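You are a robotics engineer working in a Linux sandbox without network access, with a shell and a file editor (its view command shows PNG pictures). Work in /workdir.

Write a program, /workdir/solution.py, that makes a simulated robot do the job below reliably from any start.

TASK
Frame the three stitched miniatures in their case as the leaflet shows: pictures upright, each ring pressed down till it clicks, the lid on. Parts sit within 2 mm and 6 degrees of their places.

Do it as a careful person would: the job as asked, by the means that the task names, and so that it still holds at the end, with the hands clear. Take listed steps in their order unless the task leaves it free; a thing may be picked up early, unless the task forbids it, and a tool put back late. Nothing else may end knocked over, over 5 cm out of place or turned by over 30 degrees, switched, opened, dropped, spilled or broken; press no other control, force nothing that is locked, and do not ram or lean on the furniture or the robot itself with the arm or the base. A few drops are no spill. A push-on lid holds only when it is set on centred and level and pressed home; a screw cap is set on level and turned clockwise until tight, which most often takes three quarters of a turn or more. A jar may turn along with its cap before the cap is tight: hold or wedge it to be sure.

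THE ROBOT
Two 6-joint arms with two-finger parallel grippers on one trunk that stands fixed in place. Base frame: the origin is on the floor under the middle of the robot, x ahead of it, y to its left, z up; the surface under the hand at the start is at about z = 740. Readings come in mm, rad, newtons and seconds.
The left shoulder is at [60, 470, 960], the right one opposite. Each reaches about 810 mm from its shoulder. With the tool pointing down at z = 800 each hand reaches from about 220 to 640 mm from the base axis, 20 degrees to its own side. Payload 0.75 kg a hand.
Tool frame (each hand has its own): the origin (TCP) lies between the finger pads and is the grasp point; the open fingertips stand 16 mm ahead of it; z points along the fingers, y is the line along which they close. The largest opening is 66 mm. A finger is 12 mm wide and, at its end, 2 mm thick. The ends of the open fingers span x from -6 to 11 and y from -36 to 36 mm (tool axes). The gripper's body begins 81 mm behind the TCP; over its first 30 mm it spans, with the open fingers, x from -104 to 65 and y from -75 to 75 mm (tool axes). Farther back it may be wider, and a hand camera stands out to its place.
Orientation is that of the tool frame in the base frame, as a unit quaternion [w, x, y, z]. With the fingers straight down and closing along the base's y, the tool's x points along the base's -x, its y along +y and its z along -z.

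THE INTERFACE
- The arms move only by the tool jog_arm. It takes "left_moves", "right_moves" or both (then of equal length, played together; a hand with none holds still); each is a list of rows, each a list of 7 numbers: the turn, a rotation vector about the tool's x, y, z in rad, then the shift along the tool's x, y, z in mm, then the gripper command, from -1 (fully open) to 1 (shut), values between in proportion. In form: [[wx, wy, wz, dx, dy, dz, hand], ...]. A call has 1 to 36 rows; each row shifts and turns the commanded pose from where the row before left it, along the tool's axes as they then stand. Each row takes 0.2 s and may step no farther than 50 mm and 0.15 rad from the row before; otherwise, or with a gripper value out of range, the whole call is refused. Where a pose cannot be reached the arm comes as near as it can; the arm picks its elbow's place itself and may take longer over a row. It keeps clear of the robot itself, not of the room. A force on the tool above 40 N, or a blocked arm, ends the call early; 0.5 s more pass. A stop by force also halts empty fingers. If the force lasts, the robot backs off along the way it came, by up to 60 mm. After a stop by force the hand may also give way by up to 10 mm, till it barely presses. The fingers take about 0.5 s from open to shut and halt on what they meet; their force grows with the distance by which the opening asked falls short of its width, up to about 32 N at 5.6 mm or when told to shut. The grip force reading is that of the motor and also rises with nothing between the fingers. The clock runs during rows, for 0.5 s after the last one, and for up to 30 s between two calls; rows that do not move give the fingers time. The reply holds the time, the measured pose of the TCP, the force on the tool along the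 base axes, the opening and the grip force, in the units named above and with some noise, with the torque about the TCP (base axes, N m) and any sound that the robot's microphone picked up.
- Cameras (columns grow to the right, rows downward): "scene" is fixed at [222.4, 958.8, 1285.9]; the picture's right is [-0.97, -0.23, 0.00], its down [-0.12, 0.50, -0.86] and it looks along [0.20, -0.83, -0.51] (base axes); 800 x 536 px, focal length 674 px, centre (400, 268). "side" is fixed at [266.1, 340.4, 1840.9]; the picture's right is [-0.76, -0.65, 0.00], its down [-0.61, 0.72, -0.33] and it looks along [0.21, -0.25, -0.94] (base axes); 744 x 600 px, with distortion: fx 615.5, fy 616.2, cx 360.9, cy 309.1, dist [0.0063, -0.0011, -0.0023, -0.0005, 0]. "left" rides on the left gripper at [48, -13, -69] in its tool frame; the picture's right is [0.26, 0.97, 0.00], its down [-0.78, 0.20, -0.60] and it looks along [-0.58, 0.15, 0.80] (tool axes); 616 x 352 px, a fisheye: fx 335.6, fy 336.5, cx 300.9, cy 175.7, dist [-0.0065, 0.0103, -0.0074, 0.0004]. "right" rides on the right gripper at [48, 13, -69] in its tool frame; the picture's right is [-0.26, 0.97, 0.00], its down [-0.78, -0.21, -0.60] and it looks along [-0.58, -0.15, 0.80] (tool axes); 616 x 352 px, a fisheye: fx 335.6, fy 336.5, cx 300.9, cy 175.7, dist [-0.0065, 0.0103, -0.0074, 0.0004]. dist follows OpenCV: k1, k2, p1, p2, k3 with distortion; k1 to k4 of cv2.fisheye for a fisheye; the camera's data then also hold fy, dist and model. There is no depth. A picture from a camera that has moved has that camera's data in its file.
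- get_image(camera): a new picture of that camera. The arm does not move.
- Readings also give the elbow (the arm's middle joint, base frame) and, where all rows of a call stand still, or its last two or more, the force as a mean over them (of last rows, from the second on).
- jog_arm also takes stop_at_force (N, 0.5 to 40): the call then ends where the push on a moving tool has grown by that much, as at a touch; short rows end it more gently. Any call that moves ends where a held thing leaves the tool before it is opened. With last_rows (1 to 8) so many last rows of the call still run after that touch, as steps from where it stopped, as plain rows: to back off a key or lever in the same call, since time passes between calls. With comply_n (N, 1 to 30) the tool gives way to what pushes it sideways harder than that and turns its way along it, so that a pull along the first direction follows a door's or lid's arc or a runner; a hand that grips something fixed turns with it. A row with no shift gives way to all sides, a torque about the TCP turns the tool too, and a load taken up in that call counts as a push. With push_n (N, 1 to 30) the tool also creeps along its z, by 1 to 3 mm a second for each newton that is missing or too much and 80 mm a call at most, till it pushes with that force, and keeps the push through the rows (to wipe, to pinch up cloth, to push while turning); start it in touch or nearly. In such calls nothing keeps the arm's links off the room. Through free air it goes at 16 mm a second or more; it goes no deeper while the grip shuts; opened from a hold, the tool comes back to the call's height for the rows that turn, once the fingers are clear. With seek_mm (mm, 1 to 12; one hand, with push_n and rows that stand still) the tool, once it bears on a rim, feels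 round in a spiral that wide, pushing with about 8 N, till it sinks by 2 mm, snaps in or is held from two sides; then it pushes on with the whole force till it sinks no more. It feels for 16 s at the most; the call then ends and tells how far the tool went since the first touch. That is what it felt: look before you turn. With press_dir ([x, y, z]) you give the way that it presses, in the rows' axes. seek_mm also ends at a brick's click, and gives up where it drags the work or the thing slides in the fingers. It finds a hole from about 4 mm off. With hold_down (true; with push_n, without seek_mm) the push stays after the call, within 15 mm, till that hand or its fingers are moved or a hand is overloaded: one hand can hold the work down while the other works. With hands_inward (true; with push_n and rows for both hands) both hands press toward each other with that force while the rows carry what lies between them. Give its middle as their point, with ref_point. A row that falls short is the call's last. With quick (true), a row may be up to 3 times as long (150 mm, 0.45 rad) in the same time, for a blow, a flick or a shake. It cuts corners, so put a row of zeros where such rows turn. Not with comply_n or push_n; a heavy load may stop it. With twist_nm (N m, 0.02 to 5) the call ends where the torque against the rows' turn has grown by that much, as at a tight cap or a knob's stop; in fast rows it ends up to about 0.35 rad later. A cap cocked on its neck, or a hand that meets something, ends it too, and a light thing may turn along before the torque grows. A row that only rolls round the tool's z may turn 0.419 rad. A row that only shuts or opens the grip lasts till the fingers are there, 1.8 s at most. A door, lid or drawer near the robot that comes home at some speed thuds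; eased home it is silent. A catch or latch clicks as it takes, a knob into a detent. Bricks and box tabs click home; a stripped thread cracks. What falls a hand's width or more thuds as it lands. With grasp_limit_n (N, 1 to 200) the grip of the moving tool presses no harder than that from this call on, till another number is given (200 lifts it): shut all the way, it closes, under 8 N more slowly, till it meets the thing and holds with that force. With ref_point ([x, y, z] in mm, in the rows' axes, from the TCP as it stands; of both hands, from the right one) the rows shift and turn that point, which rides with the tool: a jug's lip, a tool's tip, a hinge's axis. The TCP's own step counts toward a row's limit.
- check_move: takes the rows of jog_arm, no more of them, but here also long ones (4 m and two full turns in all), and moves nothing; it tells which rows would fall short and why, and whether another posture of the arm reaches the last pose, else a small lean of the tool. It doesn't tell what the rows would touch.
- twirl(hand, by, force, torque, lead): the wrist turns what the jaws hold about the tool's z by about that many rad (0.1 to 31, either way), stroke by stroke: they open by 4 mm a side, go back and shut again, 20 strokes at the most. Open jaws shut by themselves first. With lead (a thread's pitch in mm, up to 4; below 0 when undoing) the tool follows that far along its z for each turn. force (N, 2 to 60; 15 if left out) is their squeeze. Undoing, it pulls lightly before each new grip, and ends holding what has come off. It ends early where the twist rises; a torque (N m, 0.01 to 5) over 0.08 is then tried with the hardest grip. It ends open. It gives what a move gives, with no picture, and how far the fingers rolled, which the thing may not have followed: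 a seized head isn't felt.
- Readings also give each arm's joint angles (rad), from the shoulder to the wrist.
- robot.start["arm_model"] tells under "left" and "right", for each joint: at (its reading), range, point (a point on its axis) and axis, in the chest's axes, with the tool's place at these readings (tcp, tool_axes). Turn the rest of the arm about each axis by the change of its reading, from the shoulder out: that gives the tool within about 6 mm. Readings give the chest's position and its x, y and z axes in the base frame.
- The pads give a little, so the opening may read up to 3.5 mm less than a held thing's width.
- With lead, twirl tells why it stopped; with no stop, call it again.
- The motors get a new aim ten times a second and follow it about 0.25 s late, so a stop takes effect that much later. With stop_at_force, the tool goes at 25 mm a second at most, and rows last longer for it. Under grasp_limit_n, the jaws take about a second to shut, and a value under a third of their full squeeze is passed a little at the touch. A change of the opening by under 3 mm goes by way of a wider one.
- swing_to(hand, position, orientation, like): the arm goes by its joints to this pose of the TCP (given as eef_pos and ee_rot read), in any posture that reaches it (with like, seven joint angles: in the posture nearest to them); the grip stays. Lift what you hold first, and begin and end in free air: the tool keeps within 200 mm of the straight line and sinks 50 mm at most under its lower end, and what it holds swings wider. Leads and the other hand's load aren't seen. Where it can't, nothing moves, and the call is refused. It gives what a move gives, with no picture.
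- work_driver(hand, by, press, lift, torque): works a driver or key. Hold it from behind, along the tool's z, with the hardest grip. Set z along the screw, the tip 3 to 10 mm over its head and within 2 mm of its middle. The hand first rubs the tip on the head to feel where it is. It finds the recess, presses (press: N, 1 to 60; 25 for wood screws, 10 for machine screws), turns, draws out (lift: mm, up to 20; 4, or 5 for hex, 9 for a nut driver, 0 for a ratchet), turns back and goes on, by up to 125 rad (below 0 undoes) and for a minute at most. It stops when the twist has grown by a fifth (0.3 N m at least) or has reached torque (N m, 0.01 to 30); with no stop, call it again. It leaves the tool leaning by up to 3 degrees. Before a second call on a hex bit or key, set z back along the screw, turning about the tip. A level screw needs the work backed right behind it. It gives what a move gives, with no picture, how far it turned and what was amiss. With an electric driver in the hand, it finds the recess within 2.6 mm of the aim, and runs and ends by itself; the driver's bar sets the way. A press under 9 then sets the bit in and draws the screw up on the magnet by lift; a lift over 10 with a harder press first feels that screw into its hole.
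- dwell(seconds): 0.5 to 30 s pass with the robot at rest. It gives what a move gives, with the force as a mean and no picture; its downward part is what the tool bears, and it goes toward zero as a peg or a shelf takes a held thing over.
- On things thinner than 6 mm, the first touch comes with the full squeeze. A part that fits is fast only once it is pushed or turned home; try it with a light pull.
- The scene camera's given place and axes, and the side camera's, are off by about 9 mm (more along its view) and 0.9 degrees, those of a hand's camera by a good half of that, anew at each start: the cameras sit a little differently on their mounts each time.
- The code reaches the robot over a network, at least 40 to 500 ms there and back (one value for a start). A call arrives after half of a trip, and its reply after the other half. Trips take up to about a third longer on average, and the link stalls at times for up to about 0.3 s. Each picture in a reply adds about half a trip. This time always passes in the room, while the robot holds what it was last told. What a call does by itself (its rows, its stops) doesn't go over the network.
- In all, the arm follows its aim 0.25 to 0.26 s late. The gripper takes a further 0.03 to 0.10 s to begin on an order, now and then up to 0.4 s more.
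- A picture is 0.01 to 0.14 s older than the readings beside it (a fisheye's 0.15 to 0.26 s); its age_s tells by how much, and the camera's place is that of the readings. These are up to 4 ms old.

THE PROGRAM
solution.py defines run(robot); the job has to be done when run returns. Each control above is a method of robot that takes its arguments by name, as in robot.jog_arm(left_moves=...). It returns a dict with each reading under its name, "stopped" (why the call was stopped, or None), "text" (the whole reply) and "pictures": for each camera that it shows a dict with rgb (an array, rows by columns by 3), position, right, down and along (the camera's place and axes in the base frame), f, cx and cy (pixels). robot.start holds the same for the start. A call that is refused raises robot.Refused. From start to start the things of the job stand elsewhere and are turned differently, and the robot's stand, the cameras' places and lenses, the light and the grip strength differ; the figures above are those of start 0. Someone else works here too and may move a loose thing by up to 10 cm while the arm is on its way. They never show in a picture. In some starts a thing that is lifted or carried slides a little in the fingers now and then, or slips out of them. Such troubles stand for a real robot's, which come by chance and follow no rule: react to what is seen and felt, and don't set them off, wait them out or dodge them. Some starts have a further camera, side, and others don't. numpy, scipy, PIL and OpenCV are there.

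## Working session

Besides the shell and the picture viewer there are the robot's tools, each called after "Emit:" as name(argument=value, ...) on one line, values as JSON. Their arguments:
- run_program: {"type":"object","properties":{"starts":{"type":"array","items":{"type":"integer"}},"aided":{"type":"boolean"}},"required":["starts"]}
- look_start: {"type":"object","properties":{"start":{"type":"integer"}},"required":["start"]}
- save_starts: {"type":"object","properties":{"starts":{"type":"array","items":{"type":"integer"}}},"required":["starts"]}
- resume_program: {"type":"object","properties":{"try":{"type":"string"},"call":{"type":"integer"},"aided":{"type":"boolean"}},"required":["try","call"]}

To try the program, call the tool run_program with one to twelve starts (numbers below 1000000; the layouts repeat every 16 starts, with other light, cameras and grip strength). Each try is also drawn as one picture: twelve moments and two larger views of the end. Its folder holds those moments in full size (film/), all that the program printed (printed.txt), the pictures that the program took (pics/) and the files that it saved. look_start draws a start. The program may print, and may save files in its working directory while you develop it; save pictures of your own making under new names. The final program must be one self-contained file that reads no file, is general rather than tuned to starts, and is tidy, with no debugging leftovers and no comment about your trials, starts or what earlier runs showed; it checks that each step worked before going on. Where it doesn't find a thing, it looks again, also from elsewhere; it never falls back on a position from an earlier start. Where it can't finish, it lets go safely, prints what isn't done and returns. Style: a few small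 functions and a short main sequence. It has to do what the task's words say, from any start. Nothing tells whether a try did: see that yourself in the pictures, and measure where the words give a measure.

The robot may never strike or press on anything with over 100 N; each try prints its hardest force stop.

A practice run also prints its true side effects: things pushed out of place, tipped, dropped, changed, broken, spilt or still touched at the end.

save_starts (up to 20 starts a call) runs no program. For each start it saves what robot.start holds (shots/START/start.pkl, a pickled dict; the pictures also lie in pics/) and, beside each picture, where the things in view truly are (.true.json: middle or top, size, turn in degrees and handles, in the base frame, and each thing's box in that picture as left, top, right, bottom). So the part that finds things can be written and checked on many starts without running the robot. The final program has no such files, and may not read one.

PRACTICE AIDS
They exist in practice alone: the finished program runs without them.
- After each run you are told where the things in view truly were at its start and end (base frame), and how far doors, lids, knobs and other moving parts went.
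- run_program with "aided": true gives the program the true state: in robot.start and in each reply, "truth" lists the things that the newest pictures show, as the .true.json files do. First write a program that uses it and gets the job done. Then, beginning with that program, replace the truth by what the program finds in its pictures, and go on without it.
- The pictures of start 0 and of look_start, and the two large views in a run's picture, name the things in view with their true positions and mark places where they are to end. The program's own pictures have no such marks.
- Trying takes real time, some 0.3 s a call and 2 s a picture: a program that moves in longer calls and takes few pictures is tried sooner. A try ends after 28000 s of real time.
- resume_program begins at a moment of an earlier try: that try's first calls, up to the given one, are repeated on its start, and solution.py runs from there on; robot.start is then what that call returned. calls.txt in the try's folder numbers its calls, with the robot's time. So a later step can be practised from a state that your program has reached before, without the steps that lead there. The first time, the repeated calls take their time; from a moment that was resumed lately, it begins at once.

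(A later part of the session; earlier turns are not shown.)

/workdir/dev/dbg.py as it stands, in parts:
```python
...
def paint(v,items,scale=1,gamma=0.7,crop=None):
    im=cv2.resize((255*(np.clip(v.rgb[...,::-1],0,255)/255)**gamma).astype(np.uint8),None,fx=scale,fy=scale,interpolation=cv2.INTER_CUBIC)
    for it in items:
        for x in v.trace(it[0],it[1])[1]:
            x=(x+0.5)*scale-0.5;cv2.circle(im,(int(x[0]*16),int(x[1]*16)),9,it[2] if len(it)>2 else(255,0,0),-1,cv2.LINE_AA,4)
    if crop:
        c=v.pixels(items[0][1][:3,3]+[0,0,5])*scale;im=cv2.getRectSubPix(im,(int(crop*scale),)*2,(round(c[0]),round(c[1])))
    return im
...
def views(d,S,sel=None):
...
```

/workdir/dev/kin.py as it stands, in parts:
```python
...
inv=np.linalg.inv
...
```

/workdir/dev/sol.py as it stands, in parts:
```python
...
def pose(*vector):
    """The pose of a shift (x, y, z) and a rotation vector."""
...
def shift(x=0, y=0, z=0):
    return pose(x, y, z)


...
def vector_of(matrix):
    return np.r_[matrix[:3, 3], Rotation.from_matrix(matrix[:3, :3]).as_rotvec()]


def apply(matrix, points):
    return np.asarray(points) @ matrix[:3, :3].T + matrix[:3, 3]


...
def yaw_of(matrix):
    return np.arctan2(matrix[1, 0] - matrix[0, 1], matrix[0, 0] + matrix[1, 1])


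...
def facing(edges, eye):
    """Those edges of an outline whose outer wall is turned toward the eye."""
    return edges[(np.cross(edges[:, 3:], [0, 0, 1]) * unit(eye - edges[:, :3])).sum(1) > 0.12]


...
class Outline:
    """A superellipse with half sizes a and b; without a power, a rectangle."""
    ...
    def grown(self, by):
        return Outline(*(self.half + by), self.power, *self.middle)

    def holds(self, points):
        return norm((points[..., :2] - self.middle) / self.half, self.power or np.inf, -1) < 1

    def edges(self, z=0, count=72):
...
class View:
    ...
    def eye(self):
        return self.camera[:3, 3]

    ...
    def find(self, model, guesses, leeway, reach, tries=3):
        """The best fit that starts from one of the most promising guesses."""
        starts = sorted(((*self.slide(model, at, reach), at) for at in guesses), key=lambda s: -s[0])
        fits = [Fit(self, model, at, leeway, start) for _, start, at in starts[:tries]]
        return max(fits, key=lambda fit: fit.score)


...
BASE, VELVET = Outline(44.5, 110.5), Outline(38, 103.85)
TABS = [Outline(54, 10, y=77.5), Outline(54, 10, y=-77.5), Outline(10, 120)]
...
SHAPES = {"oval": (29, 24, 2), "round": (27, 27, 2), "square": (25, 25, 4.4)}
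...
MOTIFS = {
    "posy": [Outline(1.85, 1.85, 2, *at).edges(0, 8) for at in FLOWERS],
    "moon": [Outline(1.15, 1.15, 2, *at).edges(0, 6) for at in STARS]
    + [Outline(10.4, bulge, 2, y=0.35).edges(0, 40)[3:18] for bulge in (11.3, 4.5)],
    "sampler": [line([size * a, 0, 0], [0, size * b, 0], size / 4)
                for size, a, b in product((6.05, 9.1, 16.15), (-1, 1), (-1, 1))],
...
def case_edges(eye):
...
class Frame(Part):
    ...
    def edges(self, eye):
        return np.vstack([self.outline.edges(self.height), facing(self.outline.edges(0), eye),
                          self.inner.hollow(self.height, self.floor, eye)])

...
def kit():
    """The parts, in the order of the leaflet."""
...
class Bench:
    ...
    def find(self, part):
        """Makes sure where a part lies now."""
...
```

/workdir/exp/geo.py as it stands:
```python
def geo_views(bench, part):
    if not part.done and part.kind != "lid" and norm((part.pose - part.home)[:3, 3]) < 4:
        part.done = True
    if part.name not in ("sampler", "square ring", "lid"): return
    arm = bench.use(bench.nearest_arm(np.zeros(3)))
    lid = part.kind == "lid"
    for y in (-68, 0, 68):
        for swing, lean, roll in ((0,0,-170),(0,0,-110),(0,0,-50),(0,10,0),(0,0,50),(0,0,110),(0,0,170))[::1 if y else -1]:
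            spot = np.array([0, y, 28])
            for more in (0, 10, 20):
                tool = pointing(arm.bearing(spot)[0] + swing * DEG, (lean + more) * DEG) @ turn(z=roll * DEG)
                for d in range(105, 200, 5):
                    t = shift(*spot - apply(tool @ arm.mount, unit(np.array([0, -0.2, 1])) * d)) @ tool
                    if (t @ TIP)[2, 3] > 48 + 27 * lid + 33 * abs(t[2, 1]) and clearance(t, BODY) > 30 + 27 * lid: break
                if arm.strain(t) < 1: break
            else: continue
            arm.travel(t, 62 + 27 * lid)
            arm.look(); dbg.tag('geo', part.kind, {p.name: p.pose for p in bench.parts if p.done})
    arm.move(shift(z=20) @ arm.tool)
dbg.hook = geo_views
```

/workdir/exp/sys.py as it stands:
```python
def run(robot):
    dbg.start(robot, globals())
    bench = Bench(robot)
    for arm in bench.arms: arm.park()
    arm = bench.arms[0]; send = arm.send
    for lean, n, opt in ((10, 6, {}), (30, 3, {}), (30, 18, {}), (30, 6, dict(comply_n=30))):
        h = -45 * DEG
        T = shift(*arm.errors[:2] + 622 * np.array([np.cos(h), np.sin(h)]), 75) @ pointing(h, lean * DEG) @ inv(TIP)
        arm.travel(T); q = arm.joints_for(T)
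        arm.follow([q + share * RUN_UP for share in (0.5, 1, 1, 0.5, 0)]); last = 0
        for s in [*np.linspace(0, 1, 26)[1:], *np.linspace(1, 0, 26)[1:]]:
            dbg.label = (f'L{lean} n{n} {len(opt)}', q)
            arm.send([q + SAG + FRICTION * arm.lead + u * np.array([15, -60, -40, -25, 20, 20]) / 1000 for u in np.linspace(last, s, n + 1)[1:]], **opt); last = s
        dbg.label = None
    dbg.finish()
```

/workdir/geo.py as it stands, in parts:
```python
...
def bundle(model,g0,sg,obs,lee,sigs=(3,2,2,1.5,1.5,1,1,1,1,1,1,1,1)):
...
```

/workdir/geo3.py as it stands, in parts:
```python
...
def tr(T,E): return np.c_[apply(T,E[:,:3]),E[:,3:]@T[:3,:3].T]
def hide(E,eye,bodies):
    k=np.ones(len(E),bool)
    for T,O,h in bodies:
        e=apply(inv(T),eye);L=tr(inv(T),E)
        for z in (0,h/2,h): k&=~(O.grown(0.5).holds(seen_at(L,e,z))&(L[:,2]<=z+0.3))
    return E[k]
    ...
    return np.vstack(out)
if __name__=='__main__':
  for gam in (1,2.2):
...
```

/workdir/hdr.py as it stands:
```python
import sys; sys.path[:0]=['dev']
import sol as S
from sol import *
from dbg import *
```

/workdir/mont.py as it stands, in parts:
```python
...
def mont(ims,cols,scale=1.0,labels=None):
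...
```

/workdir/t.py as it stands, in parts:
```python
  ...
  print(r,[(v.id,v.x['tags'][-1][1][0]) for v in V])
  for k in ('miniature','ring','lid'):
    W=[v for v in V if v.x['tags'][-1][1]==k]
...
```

View /workdir/v/a.jpg

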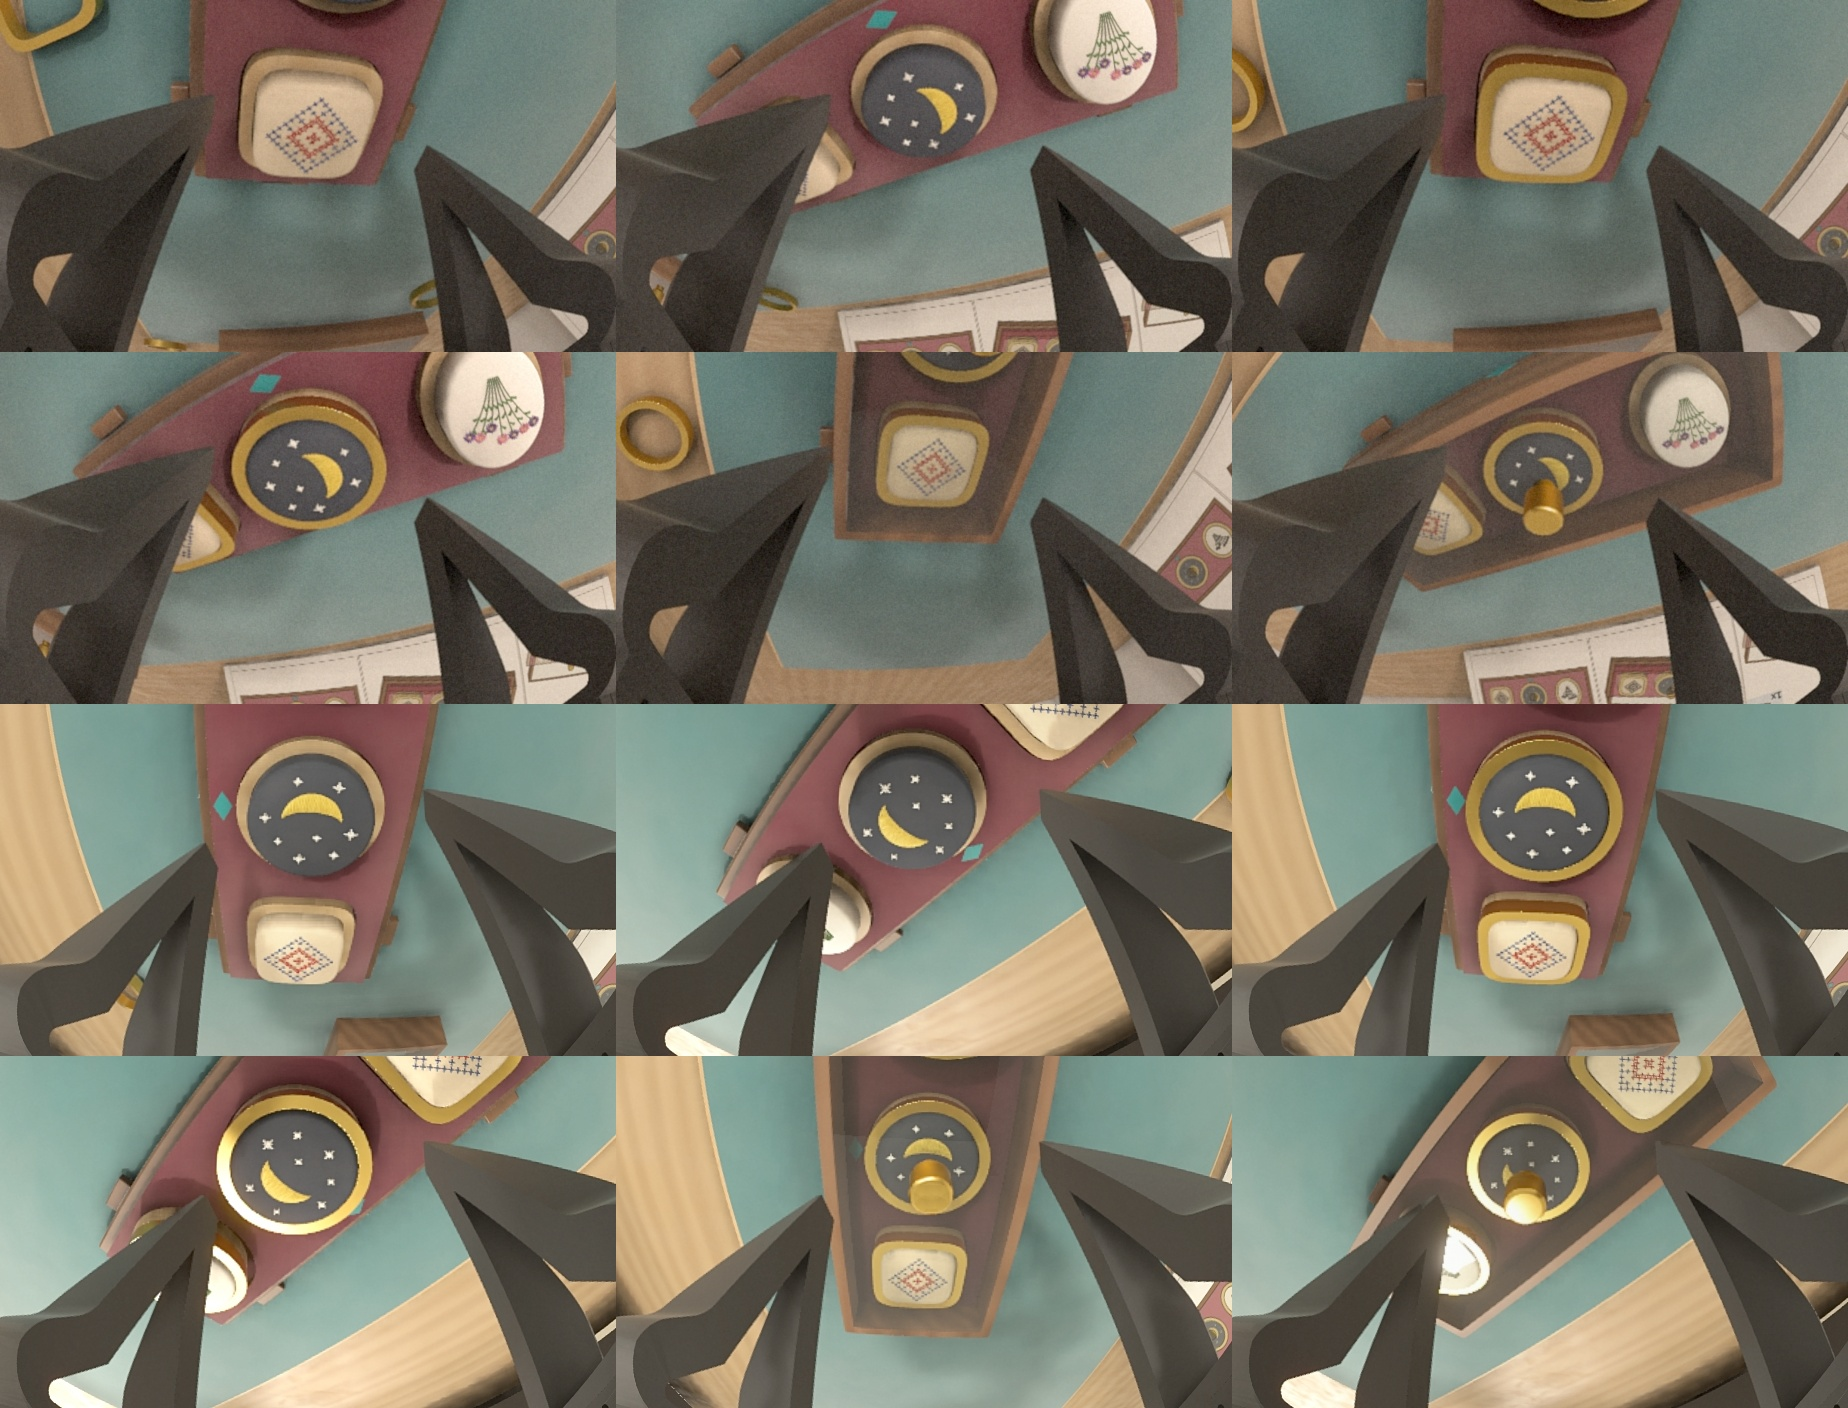

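```bash
cd /workdir; cat > geo4.py <<'E'
from hdr import *
from geo import bundle
from geo3 import tr,hide
names='oa ob r s pw H wide high'.split()+[m+k for m in 'pms' for k in ('z','k','x','y')]
g0=[24,19,22,20,4.4,12.25,3.5,2.3]+[12.4,1.023,0,0]*2+[12.4,1.013,0,0]
sg0=[1,1,1,1,1,1,1,1]+[1,.03,1,1]*3
N=len(g0);MO=[np.vstack(MOTIFS[n]) for n in('posy','moon','sampler')]
def mini(g,i,eye):
    O=Outline(*[(g[0],g[1],2),(g[2],g[2],2),(g[3],g[3],g[4])][i])
    foot,wide,high=O.edges(0),g[6],g[7]
    out,up=np.cross(foot[:,3:],[0,0,1]),np.array([0,0,1])
    core=foot[:,:3]-wide*out+(g[5]-high)*up
    u,v=((eye-core)*out).sum(1,keepdims=True)/wide,(eye-core)[:,2:]/high
    angle=np.arctan2(-u,v)-1/np.hypot(u,v)
    sh=core+wide*np.cos(angle)*out+high*np.sin(angle)*up
    z,k,x,y=g[8+4*i:12+4*i]
    return np.vstack([np.c_[sh,foot[:,3:]][angle[:,0]>0],MO[i]*([k]*3+[1]*3)+[x,y,z,0,0,0]])
Os=[Outline(*s) for s in SHAPES.values()]
def model(g,eye,o):
    p=g[N+18*o['r']:N+18*o['r']+18].reshape(2,3,3)
    B=[pose(x,y,15,0,0,a) for x,y,a in p[0]];M=[pose(x,y,20,0,0,a) for x,y,a in p[1]]
    mb=[(T,O.grown(-5),11.5) for T,O in zip(M,Os)]
    out=[hide(case_edges(eye),eye,[(T,O,7.85) for T,O in zip(B,Os)]+mb)]
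    for i in range(3):
        out+=[hide(tr(B[i],Os[i].edges(7.85)),eye,mb),tr(M[i],mini(g,i,apply(inv(M[i]),eye)))]
    return np.vstack(out)
if __name__=='__main__':
    obs=[];g=list(g0);sg=list(sg0)
    for r,run in enumerate((0,2,4)):
      P=None
      for v in views(f'runs/014_start{run}',S,'geo'):
        t=v.x['tags'][-1]
        if t[1]!='miniature': continue
        P=t[2];f=v.find(case_edges,[np.eye(4)],(4,4,4,1,1,1),12);v.maps=None
        obs.append(dict(v=v,T=f.pose,T0=f.pose,r=r))
      for p in kit()[:6]:
        T=P.get(p.name,p.home);g+=[T[0,3],T[1,3],yaw_of(T)];sg+=[2,2,.05]
    g=bundle(model,np.array(g),sg,obs,(4,4,4,2,2,2),(3,2,2,1.5,1.5,1,1,1,1));print(dict(zip(names,g.round(3).tolist())));print(g[N:].reshape(-1,9)*([1,1,57.3]*3))
    cv2.imwrite('v/a.jpg',mont([paint(o['v'],[(lambda e:model(g,e,o),o['T'])],1.5) for o in obs[1::8]],2))
E
time python3 geo4.py
```

```text
[ 24.    19.08  21.92  20.04   4.26  13.     2.28   2.71  13.2    1.02   0.33   0.01  13.27   1.01  -0.05   0.15  13.21   1.     0.04  -0.02  -0.4   67.86   0.01  -0.08  -0.19  -0.53   0.44 -68.43  -1.57  -0.64  68.15
   0.03  -0.09  -0.28   0.     0.65 -68.58  -3.13   0.39  67.9    0.    -0.13   0.22  -0.52  -0.52 -68.05  -0.     0.27  68.23   0.01  -0.13   0.17  -0.    -0.98 -68.31  -0.    -0.68  68.35  -3.14  -0.25   0.32  -1.05
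  -0.67 -68.31  -3.14  -0.94  68.65   0.    -0.35   0.35  -0.    -1.05 -68.68  -1.57] [0.02 0.02 0.02 0.02 0.03 0.18 0.43 0.13 0.02 0.   0.02 0.02 0.02 0.   0.01 0.01 0.02 0.   0.01 0.02 0.02 0.02 0.   0.02 0.02 0.05 0.02 0.02 0.   0.02 0.02 0.   0.02 0.02 0.   0.02 0.02 0.   0.02 0.02 0.   0.02 0.02
 0.05 0.02 0.02 0.   0.02 0.02 0.   0.02 0.02 0.   0.02 0.02 0.   0.02 0.02 0.   0.02 0.02 0.05 0.02 0.02 0.   0.02 0.02 0.   0.02 0.02 0.   0.02 0.02 0.  ] 0.3426144379800659
[0.82 0.75 0.83 0.81 0.83 0.77 0.83 0.79 0.82 0.84 0.81 0.79 0.77 0.8  0.8  0.82 0.82 0.79 0.8  0.83 0.87 0.82 0.8  0.84 0.82 0.84 0.82 0.82 0.81 0.82 0.8  0.77 0.85 0.83 0.85 0.83 0.85 0.83 0.85 0.84 0.82 0.8  0.75
 0.81 0.78]
{'oa': 24.0, 'ob': 19.077, 'r': 21.923, 's': 20.043, 'pw': 4.261, 'H': 12.996, 'wide': 2.281, 'high': 2.711, 'pz': 13.203, 'pk': 1.024, 'px': 0.334, 'py': 0.009, 'mz': 13.27, 'mk': 1.011, 'mx': -0.054, 'my': 0.154, 'sz': 13.205, 'sk': 1.001, 'sx': 0.041, 'sy': -0.021}
[[  -0.4    67.86    0.8    -0.08   -0.19  -30.09    0.44  -68.43  -90.12]
 [  -0.64   68.15    1.49   -0.09   -0.28    0.13    0.65  -68.58 -179.44]
 [   0.39   67.9     0.06   -0.13    0.22  -29.88   -0.52  -68.05   -0.01]
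 [   0.27   68.23    0.48   -0.13    0.17   -0.27   -0.98  -68.31   -0.12]
 [  -0.68   68.35 -180.07   -0.25    0.32  -60.26   -0.67  -68.31 -179.8 ]
 [  -0.94   68.65    0.14   -0.35    0.35   -0.27   -1.05  -68.68  -89.73]]
real	3m10.040s
user	3m47.955s
sys	0m1.025s
```

View /workdir/v/a.jpg

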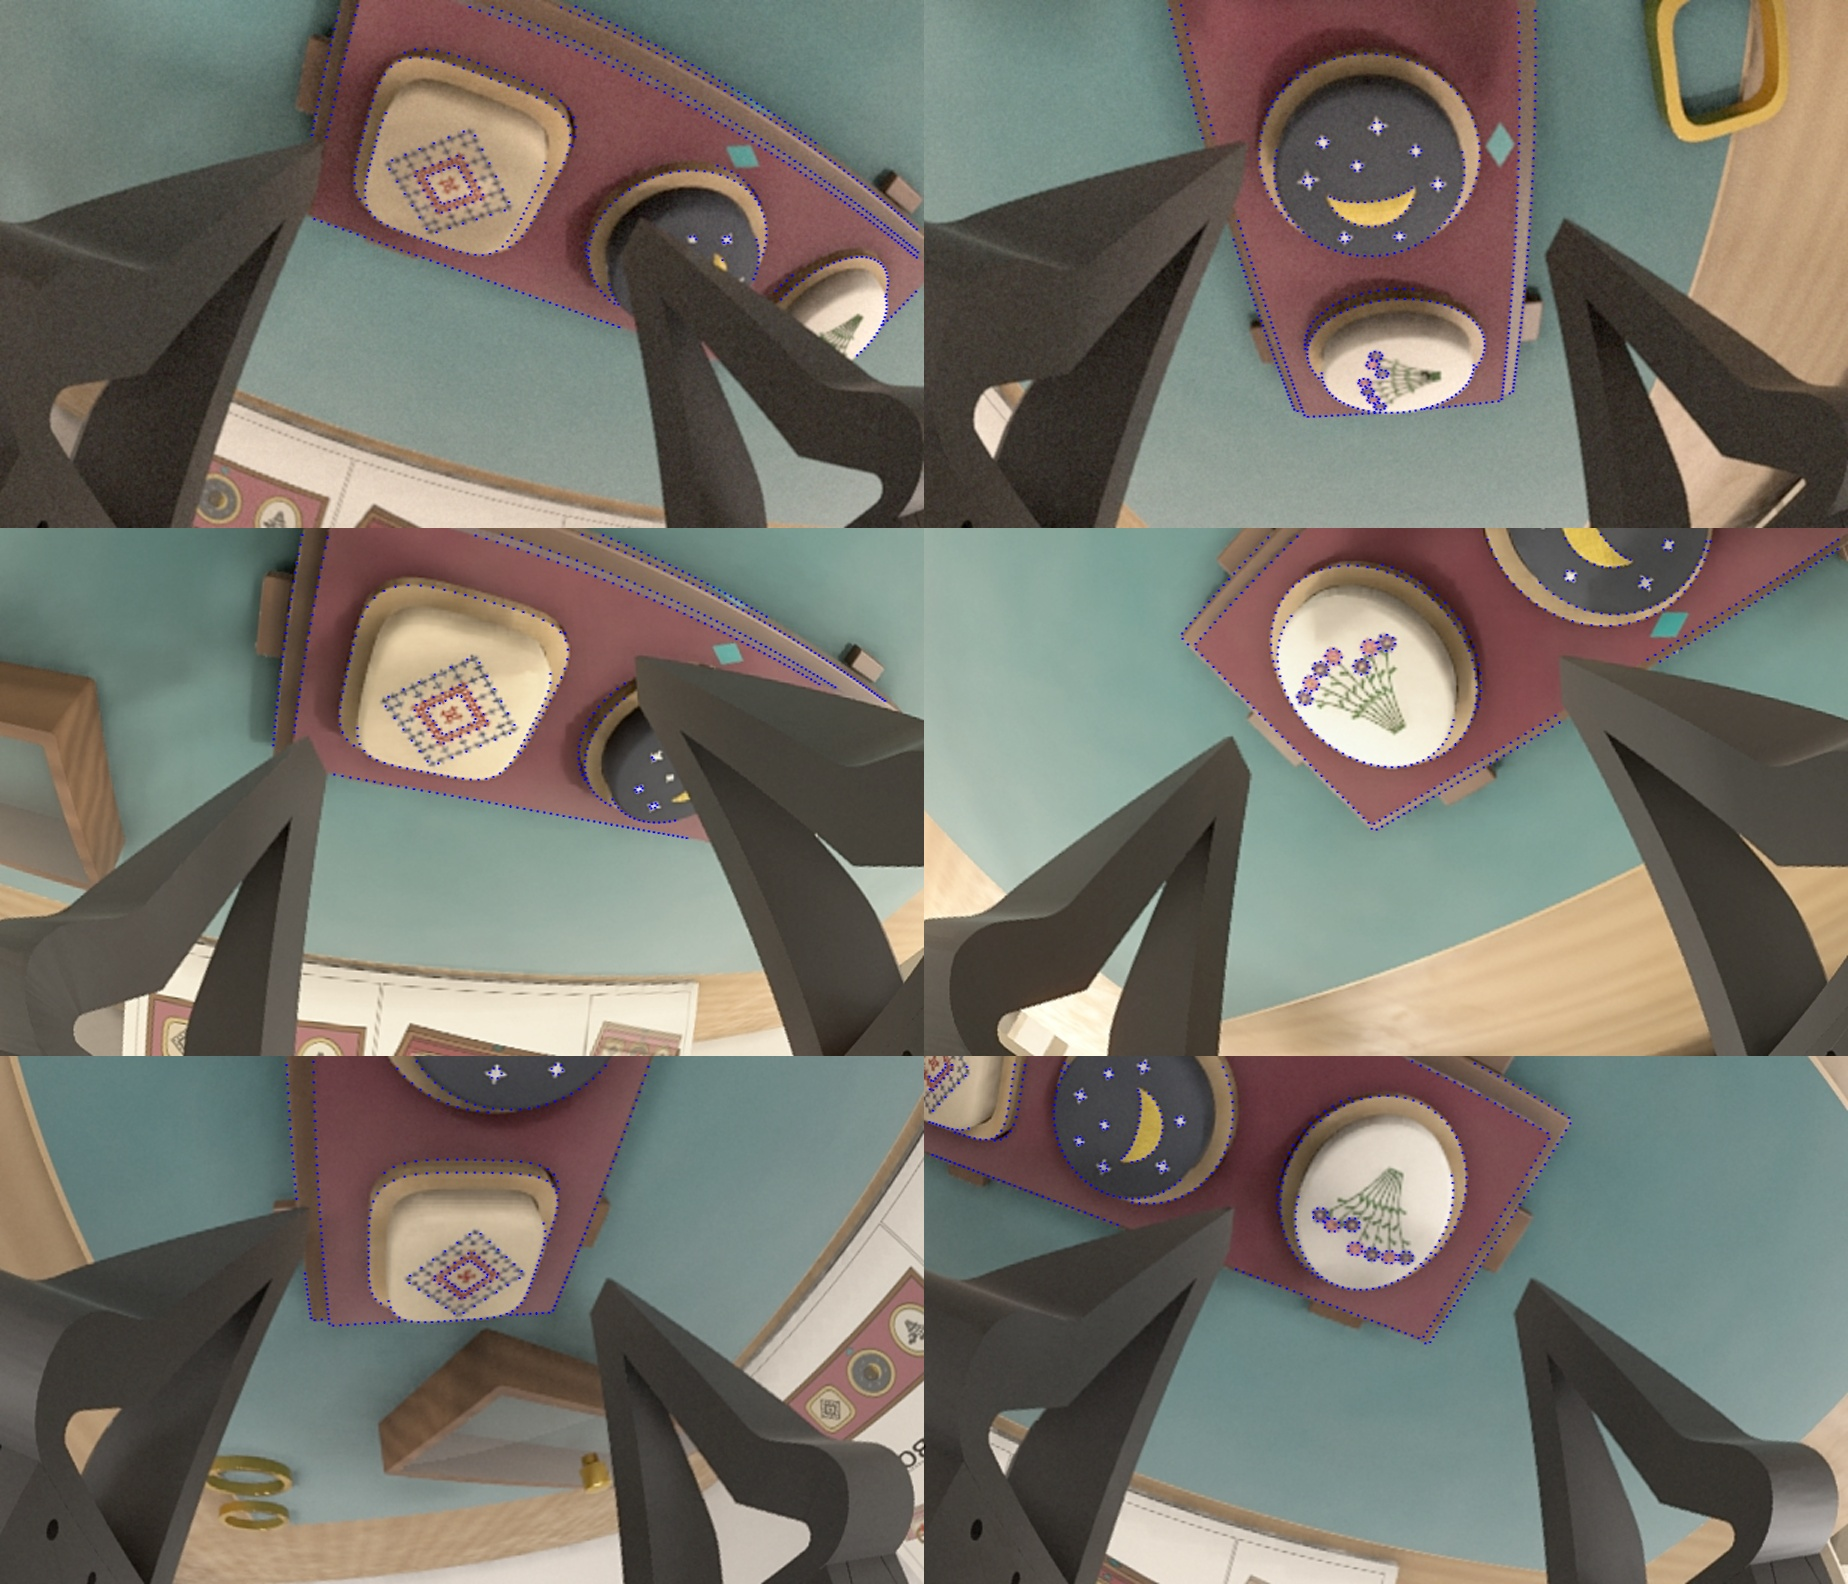

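```bash
cd /workdir; cat > geo5.py <<'E'
from hdr import *
from geo import bundle
from geo3 import tr,hide
names='r s pw top wall bot'.split()
g0=[27,25,4.4,30.7,4.72,22.85];N=len(g0)
def model(g,eye,o):
    p=g[N+6*o['r']:N+6*o['r']+6].reshape(2,3)
    Os=[Outline(g[0],g[0],2),Outline(g[1],g[1],g[2])]
    R=[pose(x,y,0,0,0,a) for x,y,a in p]
    out=[hide(case_edges(eye),eye,[(T@shift(z=19),O,13) for T,O in zip(R,Os)]+[(shift(0,68,19),Outline(31,26,2),18)])]
    for T,O in zip(R,Os):
        e=apply(inv(T),eye)
        out+=[tr(T,np.vstack([O.edges(g[3]),facing(O.edges(g[5]),e),facing(O.grown(-g[4]).edges(g[3]),e)]))]
    return np.vstack(out)
obs=[];g=list(g0);sg=[1]*N
for r,run in enumerate((0,2)):
  for v in views(f'runs/014_start{run}',S,'geo'):
    t=v.x['tags'][-1]
    if t[1]!='ring': continue
    P=t[2];f=v.find(case_edges,[np.eye(4)],(4,4,4,1,1,1),12);v.maps=None
    obs.append(dict(v=v,T=f.pose,T0=f.pose,r=r))
  for p in kit()[7:9]:
    T=P.get(p.name,p.home);g+=[T[0,3],T[1,3],yaw_of(T)];sg+=[2,2,.05]
g=bundle(model,np.array(g),sg,obs,(4,4,4,2,2,2),(3,2,2,1.5,1.5,1,1,1,1));print(dict(zip(names,g.round(3).tolist())))
ims=[paint(o['v'],[(lambda e:model(g,e,o),o['T'])],1.5) for o in obs[6::18]]
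# lid
names='a b top wall bot kr kz'.split();g0=[44.5,110.5,38.4,6,10.9,7.7,58.7];N=len(g0)
def model2(g,eye,o):
    x,y,a=g[N+3*o['r']:N+3*o['r']+3];T=pose(x,y,0,0,0,a);e=apply(inv(T),eye);O=Outline(g[0],g[1])
    foot=facing(BASE.edges(0),eye)
    P=o['P'];rings=[tr(pose(*P[k][:2],0,0,0,P[k][2]),Outline(*SHAPES[s]).edges(TOP)) for k,s in enumerate(('round','square'))]
    return np.vstack([foot[~np.any([tab.grown(4).holds(foot) for tab in TABS],0)],*rings,tr(T,np.vstack([O.edges(g[2]),facing(O.edges(g[4]),e),O.grown(-g[3]).edges(g[2]),Outline(g[5],g[5],2).edges(g[6],24)]))])
TOP=g[3];G=g[6:].reshape(2,2,3);obs=[];g=list(g0);sg=[1,1,2,1,2,1,2]
for r,run in enumerate((0,2)):
  g+=[0,0,0];sg+=[2,2,.02]
  for v in views(f'runs/014_start{run}',S,'geo'):
    if v.x['tags'][-1][1]!='lid': continue
    o=dict(v=v,r=r,P=G[r]);f=v.find(lambda e:model2(np.array(g,float),e,o),[np.eye(4)],(3,3,1,.5,.5,1),12);v.maps=None;o['T']=f.pose;o['T0']=pose(*f.pose[:2,3],0);obs.append(o)
g=bundle(model2,np.array(g,float),sg,obs,(3,3,.7,.4,.4,1),(3,2,2,1.5,1.5,1,1,1,1));print(dict(zip(names,g.round(3).tolist())));print(np.array([vector_of(o['T'])*[1,1,1,57,57,57] for o in obs]).mean(0))
ims+=[paint(o['v'],[(lambda e:model2(g,e,o),o['T'])],1.5) for o in obs[1::8]]
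cv2.imwrite('v/a.jpg',mont(ims,2))
E
time python3 geo5.py
```

```text
[ 27.01  25.07   4.36  30.98   4.75  23.37   0.06   0.05  -0.5    0.49 -68.4    1.58  -0.18   0.04  -0.01  -0.61 -68.16   1.57] [0.01 0.01 0.02 0.02 0.01 0.03 0.02 0.02 0.05 0.02 0.02 0.   0.02 0.02 0.05 0.02 0.02 0.  ] 0.3385910988844508
[0.81 0.75 0.79 0.78 0.6  0.77 0.82 0.79 0.8  0.84 0.81 0.78 0.72 0.8  0.79 0.8  0.82 0.79 0.81 0.52 0.86 0.82 0.79 0.86 0.8  0.81 0.84 0.83 0.8  0.83]
{'r': 27.014, 's': 25.072, 'pw': 4.362, 'top': 30.983, 'wall': 4.745, 'bot': 23.372}
[ 44.62 110.46  39.82   6.02   9.66   7.73  59.73   0.66   0.23   0.     0.63   0.29   0.  ] [0.01 0.02 0.02 0.01 0.09 0.01 0.03 0.01 0.02 0.02 0.01 0.02 0.02] 0.21602578360176097
[0.9  0.83 0.84 0.84 0.89 0.9  0.86 0.81 0.83 0.88 0.91 0.88 0.77 0.81 0.84 0.94 0.88 0.85 0.89 0.92 0.89 0.89 0.86 0.89 0.93 0.92 0.91 0.88 0.81 0.84]
{'a': 44.615, 'b': 110.463, 'top': 39.82, 'wall': 6.024, 'bot': 9.665, 'kr': 7.728, 'kz': 59.728}
[ 1.21  0.23  0.28 -0.15 -0.02 -0.03]
real	0m27.299s
user	0m26.457s
sys	0m0.924s
```

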